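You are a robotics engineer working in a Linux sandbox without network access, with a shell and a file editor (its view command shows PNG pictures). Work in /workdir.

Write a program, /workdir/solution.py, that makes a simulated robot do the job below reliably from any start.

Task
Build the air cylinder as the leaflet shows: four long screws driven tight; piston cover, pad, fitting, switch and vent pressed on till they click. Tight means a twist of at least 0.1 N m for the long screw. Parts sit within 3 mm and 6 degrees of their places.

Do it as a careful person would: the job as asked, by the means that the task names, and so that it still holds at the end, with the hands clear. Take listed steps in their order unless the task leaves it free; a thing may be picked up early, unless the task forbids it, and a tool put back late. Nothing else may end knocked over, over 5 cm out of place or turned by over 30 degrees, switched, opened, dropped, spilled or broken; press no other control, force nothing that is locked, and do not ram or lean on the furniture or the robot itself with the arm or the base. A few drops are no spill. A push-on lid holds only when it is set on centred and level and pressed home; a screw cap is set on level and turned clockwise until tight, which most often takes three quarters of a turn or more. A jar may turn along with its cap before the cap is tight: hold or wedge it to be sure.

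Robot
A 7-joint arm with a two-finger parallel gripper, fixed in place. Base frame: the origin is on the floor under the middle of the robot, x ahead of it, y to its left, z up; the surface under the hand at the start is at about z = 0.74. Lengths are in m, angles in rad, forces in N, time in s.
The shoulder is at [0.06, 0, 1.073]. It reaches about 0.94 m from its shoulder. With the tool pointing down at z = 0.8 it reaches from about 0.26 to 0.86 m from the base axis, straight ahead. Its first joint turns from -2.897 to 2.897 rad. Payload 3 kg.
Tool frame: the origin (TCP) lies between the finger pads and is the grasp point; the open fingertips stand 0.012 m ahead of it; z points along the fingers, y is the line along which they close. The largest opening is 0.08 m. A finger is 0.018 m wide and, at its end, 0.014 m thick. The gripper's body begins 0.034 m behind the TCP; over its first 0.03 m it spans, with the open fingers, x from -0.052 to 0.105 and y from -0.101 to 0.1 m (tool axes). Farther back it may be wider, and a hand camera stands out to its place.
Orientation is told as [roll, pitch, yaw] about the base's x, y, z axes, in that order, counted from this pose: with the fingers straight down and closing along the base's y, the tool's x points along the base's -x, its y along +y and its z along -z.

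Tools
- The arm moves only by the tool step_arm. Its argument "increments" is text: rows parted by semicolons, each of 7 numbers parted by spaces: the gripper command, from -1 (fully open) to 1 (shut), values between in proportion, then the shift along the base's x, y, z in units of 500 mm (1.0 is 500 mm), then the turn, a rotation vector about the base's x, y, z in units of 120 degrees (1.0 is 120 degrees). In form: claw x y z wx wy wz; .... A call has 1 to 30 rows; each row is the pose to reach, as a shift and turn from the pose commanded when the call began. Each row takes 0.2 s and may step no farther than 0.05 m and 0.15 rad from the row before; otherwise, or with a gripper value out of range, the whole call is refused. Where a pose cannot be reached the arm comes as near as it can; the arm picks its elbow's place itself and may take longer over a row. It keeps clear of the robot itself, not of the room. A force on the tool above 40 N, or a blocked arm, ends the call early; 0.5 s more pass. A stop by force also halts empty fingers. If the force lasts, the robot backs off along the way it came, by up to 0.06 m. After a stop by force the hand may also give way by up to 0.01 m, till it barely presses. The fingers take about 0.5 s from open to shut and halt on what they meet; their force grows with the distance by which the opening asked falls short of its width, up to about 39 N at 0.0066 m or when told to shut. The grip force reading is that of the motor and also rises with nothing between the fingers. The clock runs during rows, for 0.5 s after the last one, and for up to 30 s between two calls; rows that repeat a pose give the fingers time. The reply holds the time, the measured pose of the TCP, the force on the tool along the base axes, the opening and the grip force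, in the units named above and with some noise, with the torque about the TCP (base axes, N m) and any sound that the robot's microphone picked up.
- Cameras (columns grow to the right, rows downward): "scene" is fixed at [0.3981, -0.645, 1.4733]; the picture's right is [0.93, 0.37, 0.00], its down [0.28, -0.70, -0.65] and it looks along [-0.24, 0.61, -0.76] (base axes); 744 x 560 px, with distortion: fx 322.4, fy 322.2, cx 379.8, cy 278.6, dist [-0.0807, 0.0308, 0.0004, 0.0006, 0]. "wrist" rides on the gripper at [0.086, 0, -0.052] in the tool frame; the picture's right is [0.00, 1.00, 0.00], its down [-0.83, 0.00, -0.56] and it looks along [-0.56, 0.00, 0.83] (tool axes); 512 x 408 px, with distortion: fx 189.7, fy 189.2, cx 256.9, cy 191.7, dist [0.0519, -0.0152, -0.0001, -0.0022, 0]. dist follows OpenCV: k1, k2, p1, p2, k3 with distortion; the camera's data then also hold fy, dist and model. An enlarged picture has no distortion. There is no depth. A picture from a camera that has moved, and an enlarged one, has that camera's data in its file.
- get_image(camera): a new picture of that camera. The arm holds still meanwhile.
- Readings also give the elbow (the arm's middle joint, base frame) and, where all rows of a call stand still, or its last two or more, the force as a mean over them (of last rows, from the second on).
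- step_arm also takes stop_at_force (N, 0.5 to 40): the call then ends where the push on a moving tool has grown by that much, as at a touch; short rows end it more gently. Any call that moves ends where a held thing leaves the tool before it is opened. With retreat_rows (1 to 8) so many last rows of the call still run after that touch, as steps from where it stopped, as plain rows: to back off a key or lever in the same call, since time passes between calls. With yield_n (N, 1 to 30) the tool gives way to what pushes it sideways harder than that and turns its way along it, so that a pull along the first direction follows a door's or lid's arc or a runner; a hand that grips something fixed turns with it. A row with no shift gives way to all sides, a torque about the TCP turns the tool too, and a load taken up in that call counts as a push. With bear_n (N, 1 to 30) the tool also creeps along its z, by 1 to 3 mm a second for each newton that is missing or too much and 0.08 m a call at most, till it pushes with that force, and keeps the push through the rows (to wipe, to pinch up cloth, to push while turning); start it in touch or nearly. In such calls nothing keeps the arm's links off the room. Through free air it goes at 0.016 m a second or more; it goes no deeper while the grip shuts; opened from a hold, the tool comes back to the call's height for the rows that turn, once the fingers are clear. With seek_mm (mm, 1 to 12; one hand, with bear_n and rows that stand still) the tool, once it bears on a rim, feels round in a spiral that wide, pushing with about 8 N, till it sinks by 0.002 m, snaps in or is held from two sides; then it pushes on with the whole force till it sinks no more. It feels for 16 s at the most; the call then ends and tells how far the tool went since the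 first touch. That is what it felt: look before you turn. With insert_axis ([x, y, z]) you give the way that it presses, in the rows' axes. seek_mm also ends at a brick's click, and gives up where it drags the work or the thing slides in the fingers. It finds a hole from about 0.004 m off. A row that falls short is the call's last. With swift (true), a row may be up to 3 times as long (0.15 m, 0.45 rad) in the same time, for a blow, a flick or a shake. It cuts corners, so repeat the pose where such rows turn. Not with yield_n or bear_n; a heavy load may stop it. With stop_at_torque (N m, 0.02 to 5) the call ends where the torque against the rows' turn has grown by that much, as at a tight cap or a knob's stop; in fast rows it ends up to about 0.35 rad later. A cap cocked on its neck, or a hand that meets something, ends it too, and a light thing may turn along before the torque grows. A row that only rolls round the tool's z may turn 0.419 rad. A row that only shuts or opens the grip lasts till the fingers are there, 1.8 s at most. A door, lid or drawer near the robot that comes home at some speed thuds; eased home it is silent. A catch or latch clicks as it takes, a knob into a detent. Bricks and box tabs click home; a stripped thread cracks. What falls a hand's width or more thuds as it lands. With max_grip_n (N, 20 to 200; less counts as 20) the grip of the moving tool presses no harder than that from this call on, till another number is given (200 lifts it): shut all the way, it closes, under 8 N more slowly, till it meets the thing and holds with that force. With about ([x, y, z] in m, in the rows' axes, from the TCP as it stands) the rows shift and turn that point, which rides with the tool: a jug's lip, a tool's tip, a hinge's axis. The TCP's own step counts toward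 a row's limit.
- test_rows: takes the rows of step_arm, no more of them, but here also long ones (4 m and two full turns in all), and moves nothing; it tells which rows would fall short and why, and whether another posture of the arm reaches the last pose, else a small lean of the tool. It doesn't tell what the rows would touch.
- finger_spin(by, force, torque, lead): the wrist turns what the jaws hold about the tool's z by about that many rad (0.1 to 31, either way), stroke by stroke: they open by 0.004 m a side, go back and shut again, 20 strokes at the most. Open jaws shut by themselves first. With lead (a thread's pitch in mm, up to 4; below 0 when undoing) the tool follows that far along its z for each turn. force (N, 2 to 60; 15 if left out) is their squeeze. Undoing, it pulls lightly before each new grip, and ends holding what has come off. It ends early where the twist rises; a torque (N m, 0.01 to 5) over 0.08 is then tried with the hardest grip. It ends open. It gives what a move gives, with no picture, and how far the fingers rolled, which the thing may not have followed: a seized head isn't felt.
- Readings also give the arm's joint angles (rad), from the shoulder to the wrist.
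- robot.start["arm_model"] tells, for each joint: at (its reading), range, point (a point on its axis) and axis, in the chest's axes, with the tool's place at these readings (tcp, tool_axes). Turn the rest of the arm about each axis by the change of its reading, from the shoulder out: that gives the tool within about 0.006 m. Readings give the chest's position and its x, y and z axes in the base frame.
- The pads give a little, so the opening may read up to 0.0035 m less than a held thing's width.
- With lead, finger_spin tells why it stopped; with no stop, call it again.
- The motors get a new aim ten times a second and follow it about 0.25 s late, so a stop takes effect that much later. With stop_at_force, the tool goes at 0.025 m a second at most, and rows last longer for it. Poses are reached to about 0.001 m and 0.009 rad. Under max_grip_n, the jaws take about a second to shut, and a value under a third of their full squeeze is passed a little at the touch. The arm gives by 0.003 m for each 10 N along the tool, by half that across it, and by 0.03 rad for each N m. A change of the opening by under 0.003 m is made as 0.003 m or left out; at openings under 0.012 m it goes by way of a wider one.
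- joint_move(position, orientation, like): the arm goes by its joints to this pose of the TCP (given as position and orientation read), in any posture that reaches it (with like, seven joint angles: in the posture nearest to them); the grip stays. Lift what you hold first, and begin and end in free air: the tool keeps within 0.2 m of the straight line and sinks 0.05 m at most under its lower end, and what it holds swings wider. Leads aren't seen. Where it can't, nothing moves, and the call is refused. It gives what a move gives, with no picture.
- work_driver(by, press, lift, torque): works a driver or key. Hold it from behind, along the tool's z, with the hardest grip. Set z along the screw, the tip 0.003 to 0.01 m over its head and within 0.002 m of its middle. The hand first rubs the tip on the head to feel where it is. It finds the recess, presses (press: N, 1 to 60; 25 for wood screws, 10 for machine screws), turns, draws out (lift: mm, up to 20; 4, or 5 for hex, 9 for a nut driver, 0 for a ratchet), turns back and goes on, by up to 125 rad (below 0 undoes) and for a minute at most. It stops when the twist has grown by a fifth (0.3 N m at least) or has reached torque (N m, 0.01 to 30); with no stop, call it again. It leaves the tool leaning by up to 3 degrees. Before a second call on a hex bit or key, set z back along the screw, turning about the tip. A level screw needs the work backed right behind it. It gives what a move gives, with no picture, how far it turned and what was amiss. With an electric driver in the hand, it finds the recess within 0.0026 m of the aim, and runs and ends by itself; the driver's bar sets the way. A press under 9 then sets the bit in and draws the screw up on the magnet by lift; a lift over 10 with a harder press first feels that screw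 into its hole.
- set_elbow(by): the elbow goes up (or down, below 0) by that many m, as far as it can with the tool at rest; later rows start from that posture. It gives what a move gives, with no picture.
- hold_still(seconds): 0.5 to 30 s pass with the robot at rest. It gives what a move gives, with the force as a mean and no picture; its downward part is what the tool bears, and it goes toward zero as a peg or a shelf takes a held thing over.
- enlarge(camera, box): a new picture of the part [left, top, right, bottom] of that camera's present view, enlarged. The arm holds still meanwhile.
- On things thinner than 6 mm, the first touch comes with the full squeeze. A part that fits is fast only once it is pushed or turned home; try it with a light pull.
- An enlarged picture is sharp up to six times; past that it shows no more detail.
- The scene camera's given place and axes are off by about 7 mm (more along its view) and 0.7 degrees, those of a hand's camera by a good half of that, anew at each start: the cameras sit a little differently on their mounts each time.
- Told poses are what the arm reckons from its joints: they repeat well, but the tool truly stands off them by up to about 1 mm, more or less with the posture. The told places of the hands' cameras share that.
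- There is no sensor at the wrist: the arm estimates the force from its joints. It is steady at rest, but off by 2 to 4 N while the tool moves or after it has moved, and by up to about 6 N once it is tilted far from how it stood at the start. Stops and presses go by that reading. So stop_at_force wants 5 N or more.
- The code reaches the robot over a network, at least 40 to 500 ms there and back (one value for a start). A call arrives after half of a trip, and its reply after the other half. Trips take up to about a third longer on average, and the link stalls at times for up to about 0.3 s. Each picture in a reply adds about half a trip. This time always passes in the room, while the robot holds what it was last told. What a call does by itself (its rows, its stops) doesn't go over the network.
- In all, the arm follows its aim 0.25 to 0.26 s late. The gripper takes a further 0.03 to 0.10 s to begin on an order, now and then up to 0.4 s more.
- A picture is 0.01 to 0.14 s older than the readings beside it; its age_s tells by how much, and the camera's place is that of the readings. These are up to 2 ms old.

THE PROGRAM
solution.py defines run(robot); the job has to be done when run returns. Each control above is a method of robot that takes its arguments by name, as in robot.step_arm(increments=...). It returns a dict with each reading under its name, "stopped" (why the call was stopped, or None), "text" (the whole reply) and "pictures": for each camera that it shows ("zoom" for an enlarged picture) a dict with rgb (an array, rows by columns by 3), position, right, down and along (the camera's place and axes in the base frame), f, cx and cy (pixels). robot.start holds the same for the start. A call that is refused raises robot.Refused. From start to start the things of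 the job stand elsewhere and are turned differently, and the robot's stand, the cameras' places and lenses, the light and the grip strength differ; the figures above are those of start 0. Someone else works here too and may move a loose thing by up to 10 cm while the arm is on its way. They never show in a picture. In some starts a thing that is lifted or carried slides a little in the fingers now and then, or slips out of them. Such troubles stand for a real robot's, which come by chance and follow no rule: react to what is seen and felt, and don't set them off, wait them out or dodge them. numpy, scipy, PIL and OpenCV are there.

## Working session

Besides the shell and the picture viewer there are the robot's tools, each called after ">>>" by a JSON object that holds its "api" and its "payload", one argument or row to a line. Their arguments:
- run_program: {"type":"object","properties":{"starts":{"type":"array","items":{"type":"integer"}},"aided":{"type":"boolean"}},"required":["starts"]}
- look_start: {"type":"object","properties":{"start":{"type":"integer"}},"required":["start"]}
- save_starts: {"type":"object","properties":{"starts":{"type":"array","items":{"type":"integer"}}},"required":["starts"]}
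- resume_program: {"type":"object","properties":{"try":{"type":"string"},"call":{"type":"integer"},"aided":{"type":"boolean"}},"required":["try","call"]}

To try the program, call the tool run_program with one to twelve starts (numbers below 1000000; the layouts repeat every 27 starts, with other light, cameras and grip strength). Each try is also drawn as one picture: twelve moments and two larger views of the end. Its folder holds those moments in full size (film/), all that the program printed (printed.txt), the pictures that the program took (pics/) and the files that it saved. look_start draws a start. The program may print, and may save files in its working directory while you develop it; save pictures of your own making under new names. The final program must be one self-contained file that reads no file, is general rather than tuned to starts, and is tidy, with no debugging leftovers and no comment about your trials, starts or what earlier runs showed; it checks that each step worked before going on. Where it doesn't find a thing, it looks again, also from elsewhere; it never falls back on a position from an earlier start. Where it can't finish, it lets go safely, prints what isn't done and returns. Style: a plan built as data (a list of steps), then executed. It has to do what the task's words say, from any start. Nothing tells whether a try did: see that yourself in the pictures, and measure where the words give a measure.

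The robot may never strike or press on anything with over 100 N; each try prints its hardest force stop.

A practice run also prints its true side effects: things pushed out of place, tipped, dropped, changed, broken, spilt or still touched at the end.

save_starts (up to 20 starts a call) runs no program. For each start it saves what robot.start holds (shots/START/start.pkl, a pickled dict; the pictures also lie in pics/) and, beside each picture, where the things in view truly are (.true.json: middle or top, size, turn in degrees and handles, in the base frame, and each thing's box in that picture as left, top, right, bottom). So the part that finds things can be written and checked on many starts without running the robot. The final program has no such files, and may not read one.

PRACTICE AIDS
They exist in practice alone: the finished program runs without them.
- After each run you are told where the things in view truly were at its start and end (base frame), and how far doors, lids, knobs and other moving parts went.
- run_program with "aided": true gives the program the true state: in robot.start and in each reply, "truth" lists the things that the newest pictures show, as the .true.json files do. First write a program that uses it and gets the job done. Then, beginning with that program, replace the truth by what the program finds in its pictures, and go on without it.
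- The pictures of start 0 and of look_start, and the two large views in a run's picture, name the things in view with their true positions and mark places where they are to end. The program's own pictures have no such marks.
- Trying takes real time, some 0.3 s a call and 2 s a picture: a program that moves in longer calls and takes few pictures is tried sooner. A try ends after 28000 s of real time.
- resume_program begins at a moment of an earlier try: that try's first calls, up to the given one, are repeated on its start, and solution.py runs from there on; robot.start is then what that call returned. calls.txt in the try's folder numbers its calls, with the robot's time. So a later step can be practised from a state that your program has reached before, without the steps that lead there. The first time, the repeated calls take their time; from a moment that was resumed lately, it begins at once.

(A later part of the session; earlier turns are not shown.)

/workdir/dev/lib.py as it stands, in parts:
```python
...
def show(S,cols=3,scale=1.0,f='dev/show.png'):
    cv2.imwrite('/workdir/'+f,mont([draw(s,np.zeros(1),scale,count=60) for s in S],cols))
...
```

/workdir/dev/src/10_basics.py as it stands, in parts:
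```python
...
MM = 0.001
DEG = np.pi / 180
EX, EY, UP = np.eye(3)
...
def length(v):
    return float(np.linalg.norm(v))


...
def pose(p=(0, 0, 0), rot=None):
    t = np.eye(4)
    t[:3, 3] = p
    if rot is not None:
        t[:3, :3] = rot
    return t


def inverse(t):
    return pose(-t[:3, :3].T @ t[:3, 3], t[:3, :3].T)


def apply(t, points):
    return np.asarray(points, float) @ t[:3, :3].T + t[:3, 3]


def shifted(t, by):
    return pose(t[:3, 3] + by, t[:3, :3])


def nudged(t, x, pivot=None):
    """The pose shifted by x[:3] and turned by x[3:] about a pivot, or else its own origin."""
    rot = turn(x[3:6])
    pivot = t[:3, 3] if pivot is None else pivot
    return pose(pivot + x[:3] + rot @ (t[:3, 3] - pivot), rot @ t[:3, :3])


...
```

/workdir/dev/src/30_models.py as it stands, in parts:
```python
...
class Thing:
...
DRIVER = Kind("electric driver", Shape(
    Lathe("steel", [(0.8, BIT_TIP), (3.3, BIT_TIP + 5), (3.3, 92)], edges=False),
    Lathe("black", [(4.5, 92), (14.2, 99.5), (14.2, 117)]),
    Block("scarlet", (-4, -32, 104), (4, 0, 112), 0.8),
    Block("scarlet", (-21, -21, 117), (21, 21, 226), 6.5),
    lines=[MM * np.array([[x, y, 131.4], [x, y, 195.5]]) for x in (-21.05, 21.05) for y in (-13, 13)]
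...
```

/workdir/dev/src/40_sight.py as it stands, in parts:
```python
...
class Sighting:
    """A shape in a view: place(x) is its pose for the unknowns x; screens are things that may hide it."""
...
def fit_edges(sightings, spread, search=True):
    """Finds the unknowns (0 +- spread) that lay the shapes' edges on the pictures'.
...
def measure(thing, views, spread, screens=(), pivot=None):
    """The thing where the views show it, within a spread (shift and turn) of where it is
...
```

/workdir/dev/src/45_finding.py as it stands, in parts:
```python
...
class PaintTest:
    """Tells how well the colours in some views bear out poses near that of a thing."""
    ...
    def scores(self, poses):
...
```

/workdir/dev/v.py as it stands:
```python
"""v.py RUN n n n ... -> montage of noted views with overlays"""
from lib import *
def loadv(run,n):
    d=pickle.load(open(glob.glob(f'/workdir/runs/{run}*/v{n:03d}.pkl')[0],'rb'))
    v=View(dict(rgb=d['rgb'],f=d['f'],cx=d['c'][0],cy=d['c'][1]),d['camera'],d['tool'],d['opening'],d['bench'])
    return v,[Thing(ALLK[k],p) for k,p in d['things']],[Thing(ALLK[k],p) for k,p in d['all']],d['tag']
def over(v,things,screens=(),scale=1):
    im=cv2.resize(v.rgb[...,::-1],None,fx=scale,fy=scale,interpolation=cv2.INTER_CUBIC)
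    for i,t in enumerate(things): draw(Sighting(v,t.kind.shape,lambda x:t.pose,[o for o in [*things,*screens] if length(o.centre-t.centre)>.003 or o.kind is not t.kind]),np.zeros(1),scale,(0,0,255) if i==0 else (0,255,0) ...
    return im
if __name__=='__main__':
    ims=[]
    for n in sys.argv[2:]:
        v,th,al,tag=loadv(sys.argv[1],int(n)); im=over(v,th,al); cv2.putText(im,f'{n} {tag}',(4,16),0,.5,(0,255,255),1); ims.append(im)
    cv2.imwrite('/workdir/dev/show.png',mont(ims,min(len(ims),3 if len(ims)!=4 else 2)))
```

View /workdir/dev/show.png

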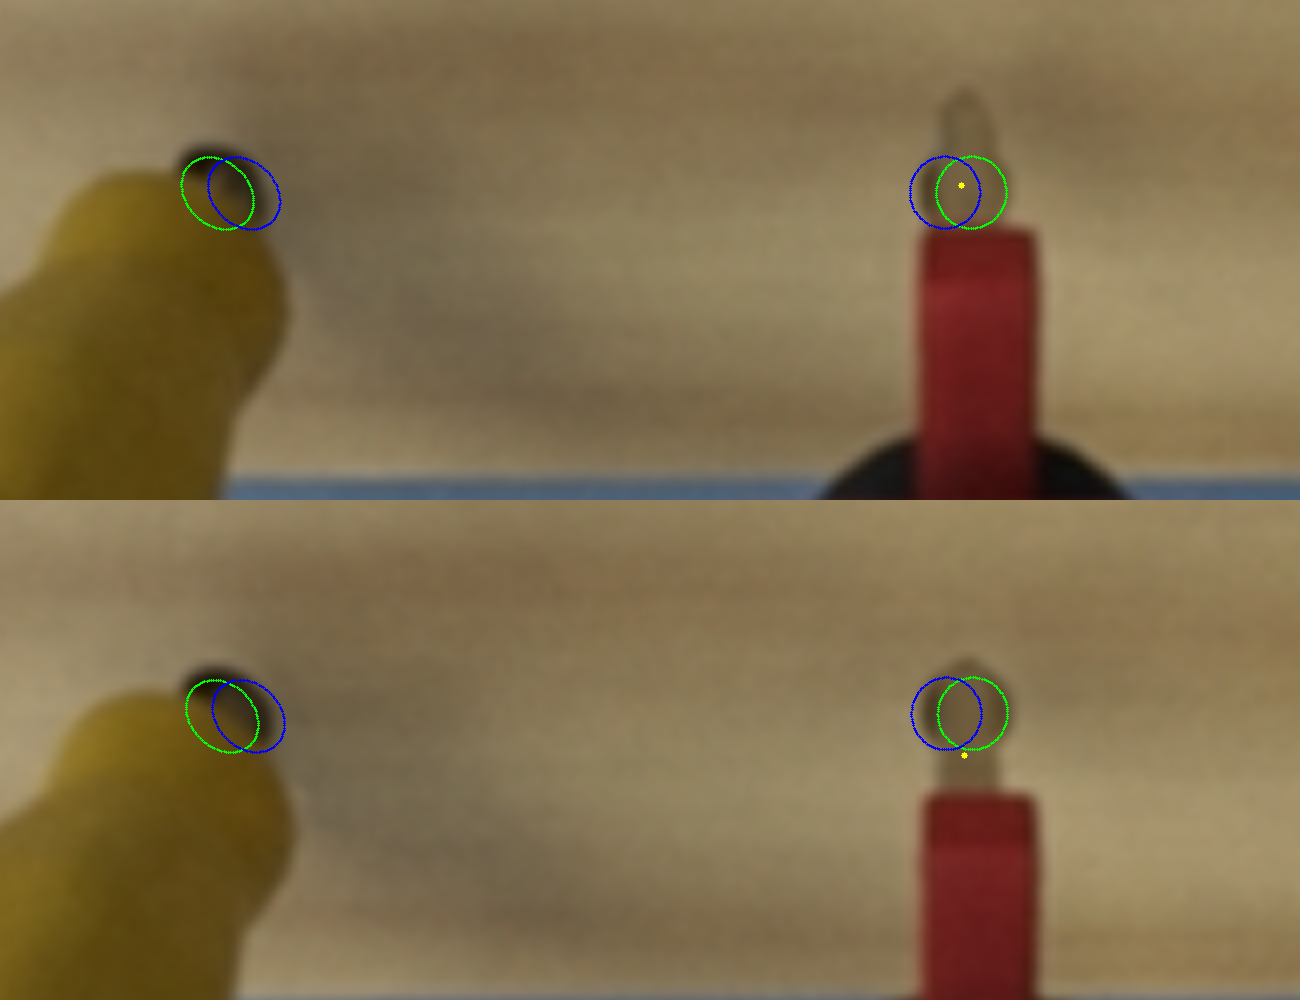

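```bash
cd /workdir; export OMP_NUM_THREADS=1 OPENBLAS_NUM_THREADS=1; cat > dev/t.py <<'E'
from v import *
grip=np.array([0,0,3*MM]); ims=[]
v,th,al,tag=loadv('023',3); hold0=inverse(v.tool)@th[0].pose
for n in (3,5,7,10,14,15,17,19):
    v,th,al,tag=loadv('023',n); hold=inverse(v.tool)@th[0].pose
    out=[]
    for h,sp in [(hold,[.01*MM]*3+[1e-5]*3),(hold0,[1.5*MM,.7*MM,1.2*MM,.01,.02,.01]),(hold0,[1.5*MM,.7*MM,1.2*MM,.01,.06,.01]),(hold0,[5*MM,.7*MM,5*MM,.01,.15,.01])]:
        x,s=fit_edges([Sighting(v,DRIVER.shape,lambda x:v.tool@nudged(h,x,grip),[])],sp)
        t=Thing(DRIVER,v.tool@nudged(h,x,grip))
        out.append('%.2f %s tip %s'%(s,np.round(np.r_[x[[0,2]]/MM,x[4]/DEG],1),np.round(apply(nudged(h,x,grip),[0,0,.007])/MM,1)))
    print(n,' | '.join(out))
    if n in (3,15,19): ims.append(over(v,[t],scale=2)[:800,250:750])
cv2.imwrite('dev/show.png',np.hstack(ims))
E
python3 dev/t.py
```

```text
3 0.47 [-0. -0. -0.] tip [ 35.    0.4 200.2] | 0.47 [ 0.1 -0.1 -0. ] tip [ 35.1   0.6 200.2] | 0.47 [ 0.1 -0.1  0. ] tip [ 35.2   0.6 200.2] | 0.46 [ 0.4 -0.2 -0. ] tip [ 35.2   0.6 200.1]
5 0.49 [ 0. -0. -0.] tip [ 34.7   0.5 200.3] | 0.50 [ 0.1 -0.1 -0.1] tip [ 34.7   0.7 200.2] | 0.51 [ 0.1 -0.1 -0.2] tip [ 34.4   0.7 200.3] | 0.49 [ 0.3 -0.1 -0.3] tip [ 34.3   0.7 200.3]
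7 0.45 [ 0. -0.  0.] tip [ 39.4   0.1 199.4] | 0.46 [ 1.2 -0.3  0.9] tip [ 39.3   0.6 199.3] | 0.49 [ 0.4 -0.2  1.7] tip [ 41.4   0.5 198.9] | 0.46 [ 1.1 -0.4  1.3] tip [ 40.8   0.6 198.9]
10 0.40 [ 0. -0.  0.] tip [ 40.3  -0.3 199.2] | 0.41 [ 1.2 -0.5  1.2] tip [ 40.2   0.1 199. ] | 0.48 [ 0.3 -0.3  2.7] tip [ 44.6   0.2 198.1] | 0.45 [ 1.2 -0.5  2.3] tip [ 44.   -0.1 198.2]
14 0.37 [0. 0. 0.] tip [ 40.1  -0.1 199.3] | 0.37 [ 1.2 -0.4  1.1] tip [ 40.2   0.1 199.2] | 0.50 [ 0.4 -0.2  3. ] tip [ 45.6   0.  197.9] | 0.48 [ 1.1 -0.5  3. ] tip [ 46.2   0.1 197.7]
15 0.38 [0. 0. 0.] tip [ 40.6   0.2 199.1] | 0.42 [ 1.3 -0.6  1.2] tip [ 40.5   0.3 198.8] | 0.52 [ 0.4 -0.2  2.9] tip [ 45.3   0.2 198. ] | 0.48 [ 1.1 -0.5  2.9] tip [ 46.    0.2 197.7]
17 0.36 [ 0. -0.  0.] tip [ 39.5  -0.1 199.5] | 0.38 [ 1.4 -0.3  0.9] tip [ 39.6   0.4 199.4] | 0.49 [ 0.4 -0.1  3.2] tip [ 46.2   0.4 197.9] | 0.47 [ 1.  -0.5  3.3] tip [ 47.1   0.5 197.4]
19 0.37 [ 0. -0.  0.] tip [ 39.4   0.2 199.3] | 0.42 [ 1.3 -0.6  0.8] tip [ 39.2   0.4 199.1] | 0.48 [ 0.6 -0.2  3.1] tip [ 46.1   0.3 197.9] | 0.47 [ 1.3 -0.6  3.1] tip [ 47.    0.5 197.5]
```

View /workdir/dev/show.png

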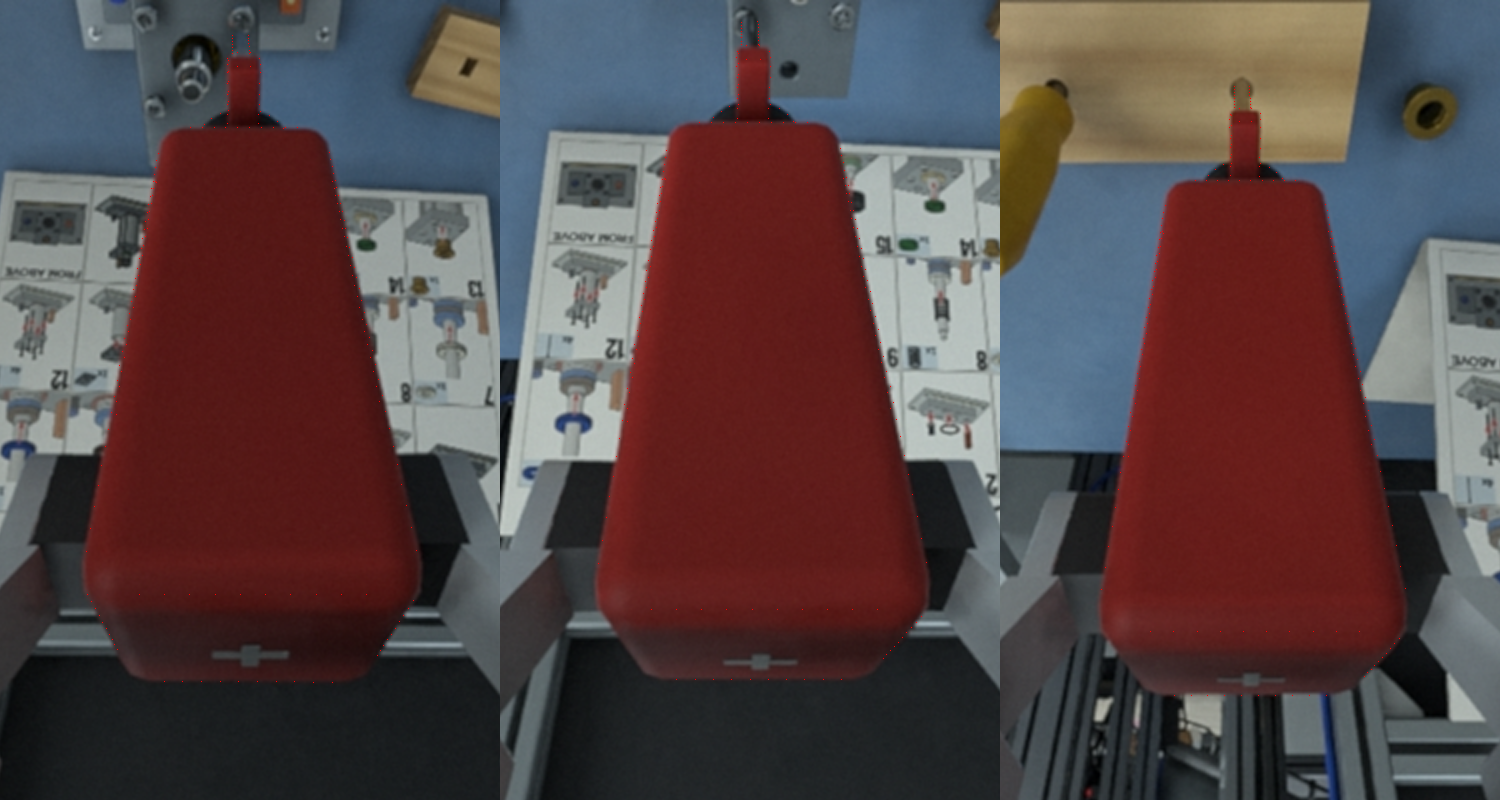

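```bash
cd /workdir; export OMP_NUM_THREADS=1 OPENBLAS_NUM_THREADS=1; cat > dev/t.py <<'E'
from v import *
for run in ('018','019','023'):
  for f in sorted(glob.glob(f'runs/{run}*/v*.pkl')):
    n=int(f[-7:-4]); v,th,al,tag=loadv(run,n)
    if not tag.startswith('check'): continue
    t=th[0]; F=al[0]
    work=[o for o in al if length((o.centre-F.pose[:3,3])[:2])<.06 and not (o.kind is t.kind and length(o.centre-t.centre)<.009)]
    t0=time.time(); out=[]
    for dz in (-16,-8,-4,0,4,8,16):
        g=Thing(t.kind,shifted(t.pose,UP*dz*MM))
        s,sup=measure(g,[v],[.5*MM,.5*MM,1.5*MM,.02,.02,.02],work); p=PaintTest(s,[v],work).scores([s.pose])[0]
        out.append('%.2f/%.2f(%3.0f)'%(sup,p,(s.pose[2,3]-t.pose[2,3])/MM))
    print(run,n,'%-14s'%t.kind.name,' '.join(out),'%.1fs'%(time.time()-t0))
E
python3 dev/t.py
```

```text
018 5 gasket         0.00/0.17(-16) 0.00/0.17( -8) 0.73/0.79( -1) 0.74/0.77( -0) 0.55/0.72(  0) 0.37/0.73(  4) 0.20/0.65( 10) 0.2s
018 10 fitting        0.22/0.54(-16) 0.28/0.60( -8) 0.31/0.63( -3) 0.37/0.68(  1) 0.51/0.66(  3) 0.29/0.61(  7) 0.28/0.48( 15) 0.2s
018 12 fitting        0.36/0.47(-15) 0.30/0.60( -6) 0.44/0.61( -1) 0.47/0.60(  0) 0.49/0.62(  1) 0.39/0.58(  2) 0.17/0.34( 17) 0.2s
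018 17 switch         0.36/0.61(-15) 0.25/0.60( -8) 0.51/0.64( -1) 0.48/0.61( -0) 0.42/0.58(  1) 0.21/0.53(  8) 0.27/0.53( 13) 0.2s
018 19 switch         0.31/0.70(-16) 0.35/0.72( -8) 0.53/0.71( -1) 0.54/0.71( -0) 0.43/0.69(  1) 0.23/0.72(  3) 0.22/0.67( 17) 0.2s
018 24 rod            0.43/0.66(-15) 0.43/0.65( -9) 0.58/0.74( -1) 0.61/0.74( -0) 0.57/0.70(  3) 0.49/0.69(  7) 0.37/0.70( 15) 0.3s
018 27 seal           0.50/0.30(-16) 0.47/0.83( -3) 0.60/0.80( -1) 0.61/0.79( -0) 0.55/0.77(  2) 0.48/0.76(  4) 0.17/0.77( 16) 0.3s
019 5 magnet         0.10/0.17(-16) 0.60/0.52( -2) 0.71/0.51( -1) 0.72/0.49( -1) 0.65/0.48(  0) 0.47/0.50(  4) 0.20/0.58( 14) 0.3s
019 9 seal           0.34/0.69(-15) 0.63/0.86( -2) 0.73/0.84( -1) 0.75/0.82( -0) 0.72/0.81(  0) 0.61/0.80(  1) 0.20/0.76( 12) 0.3s
019 14 piston cover   0.65/0.18(-15) 0.41/0.82( -4) 0.70/0.77( -1) 0.74/0.76( -0) 0.69/0.74(  1) 0.56/0.73(  3) 0.25/0.83( 12) 0.3s
019 16 piston cover   0.63/0.17(-16) 0.64/0.10( -8) 0.55/0.36( -0) 0.54/0.36( -0) 0.54/0.36(  0) 0.28/0.39(  8) 0.18/0.30( 15) 0.3s
019 21 spring         0.42/0.84(-14) 0.43/0.87( -8) 0.42/0.85( -4) 0.43/0.83(  0) 0.44/0.86(  3) 0.43/0.84(  6) 0.40/0.85( 14) 0.4s
019 25 bumper         0.23/0.61(-13) 0.40/0.77( -3) 0.45/0.78( -1) 0.46/0.76( -0) 0.44/0.74(  1) 0.35/0.71(  3) 0.14/0.64( 15) 0.3s
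019 32 barrel         0.32/0.67(-15) 0.36/0.72( -8) 0.56/0.75( -1) 0.64/0.75(  0) 0.61/0.73(  1) 0.36/0.73(  5) 0.21/0.73( 14) 0.3s
019 37 front cap      0.16/0.53(-17) 0.45/0.79( -2) 0.61/0.81( -0) 0.64/0.81(  0) 0.63/0.81(  0) 0.55/0.81(  1) 0.14/0.75( 16) 0.3s
019 42 long screw     0.69/0.93(-16) 0.57/0.93( -7) 0.63/0.94( -3) 0.66/0.94( -0) 0.57/0.94(  3) 0.54/0.94(  7) 0.43/0.95( 16) 0.2s
019 47 long screw     0.00/0.16(-16) 0.33/0.80( -7) 0.52/0.80( -3) 0.47/0.79( -0) 0.34/0.80(  4) 0.21/0.81(  7) 0.16/0.79( 15) 0.2s
019 52 long screw     0.56/0.92(-16) 0.56/0.93( -7) 0.57/0.94( -3) 0.55/0.94( -0) 0.50/0.94(  4) 0.43/0.94(  7) 0.24/0.95( 16) 0.2s
019 57 long screw     0.00/0.15(-16) 0.22/0.77( -7) 0.53/0.79( -3) 0.55/0.78(  0) 0.40/0.77(  3) 0.37/0.76(  7) 0.14/0.68( 15) 0.2s
023 6 long screw     0.71/0.96(-16) 0.60/0.97( -8) 0.63/0.97( -4) 0.61/0.97( -0) 0.60/0.97(  4) 0.56/0.97(  7) 0.50/0.96( 16) 0.2s
023 9 long screw     0.00/0.16(-16) 0.37/0.76( -7) 0.48/0.79( -4) 0.34/0.78( -0) 0.31/0.80(  4) 0.23/0.79(  7) 0.16/0.81( 15) 0.2s
023 13 long screw     0.49/0.93(-16) 0.48/0.95( -8) 0.49/0.96( -4) 0.48/0.95( -0) 0.47/0.95(  4) 0.45/0.96(  7) 0.40/0.95( 15) 0.2s
023 16 long screw     0.00/0.16(-16) 0.28/0.81( -8) 0.40/0.83( -4) 0.38/0.83( -0) 0.39/0.83(  4) 0.32/0.83(  7) 0.19/0.85( 15) 0.2s
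023 24 bush           0.00/0.17(-16) 0.00/0.17( -8) 0.48/0.82( -1) 0.50/0.81(  0) 0.47/0.78(  1) 0.43/0.76(  3) 0.13/0.65( 15) 0.3s
023 29 wiper          0.00/0.17(-16) 0.13/0.65( -8) 0.37/0.69( -0) 0.38/0.68(  0) 0.38/0.67(  0) 0.31/0.59(  6) 0.17/0.41( 14) 0.3s
023 34 pad            0.16/0.39(-17) 0.67/0.77( -1) 0.69/0.77( -1) 0.68/0.76( -1) 0.64/0.75( -0) 0.33/0.73(  3) 0.17/0.74( 14) 0.3s
023 36 pad            0.23/0.43(-18) 0.24/0.58( -8) 0.58/0.80( -0) 0.59/0.80( -0) 0.56/0.79(  0) 0.43/0.78(  2) 0.21/0.71( 15) 0.3s
023 41 vent           0.19/0.82(-15) 0.25/0.78( -4) 0.50/0.78( -1) 0.57/0.77(  0) 0.46/0.75(  1) 0.29/0.73(  4) 0.13/0.68( 13) 0.3s
023 43 vent           0.21/0.50(-16) 0.23/0.61( -6) 0.48/0.60( -1) 0.52/0.59(  0) 0.47/0.59(  1) 0.33/0.57(  2) 0.13/0.49( 14) 0.3s
```

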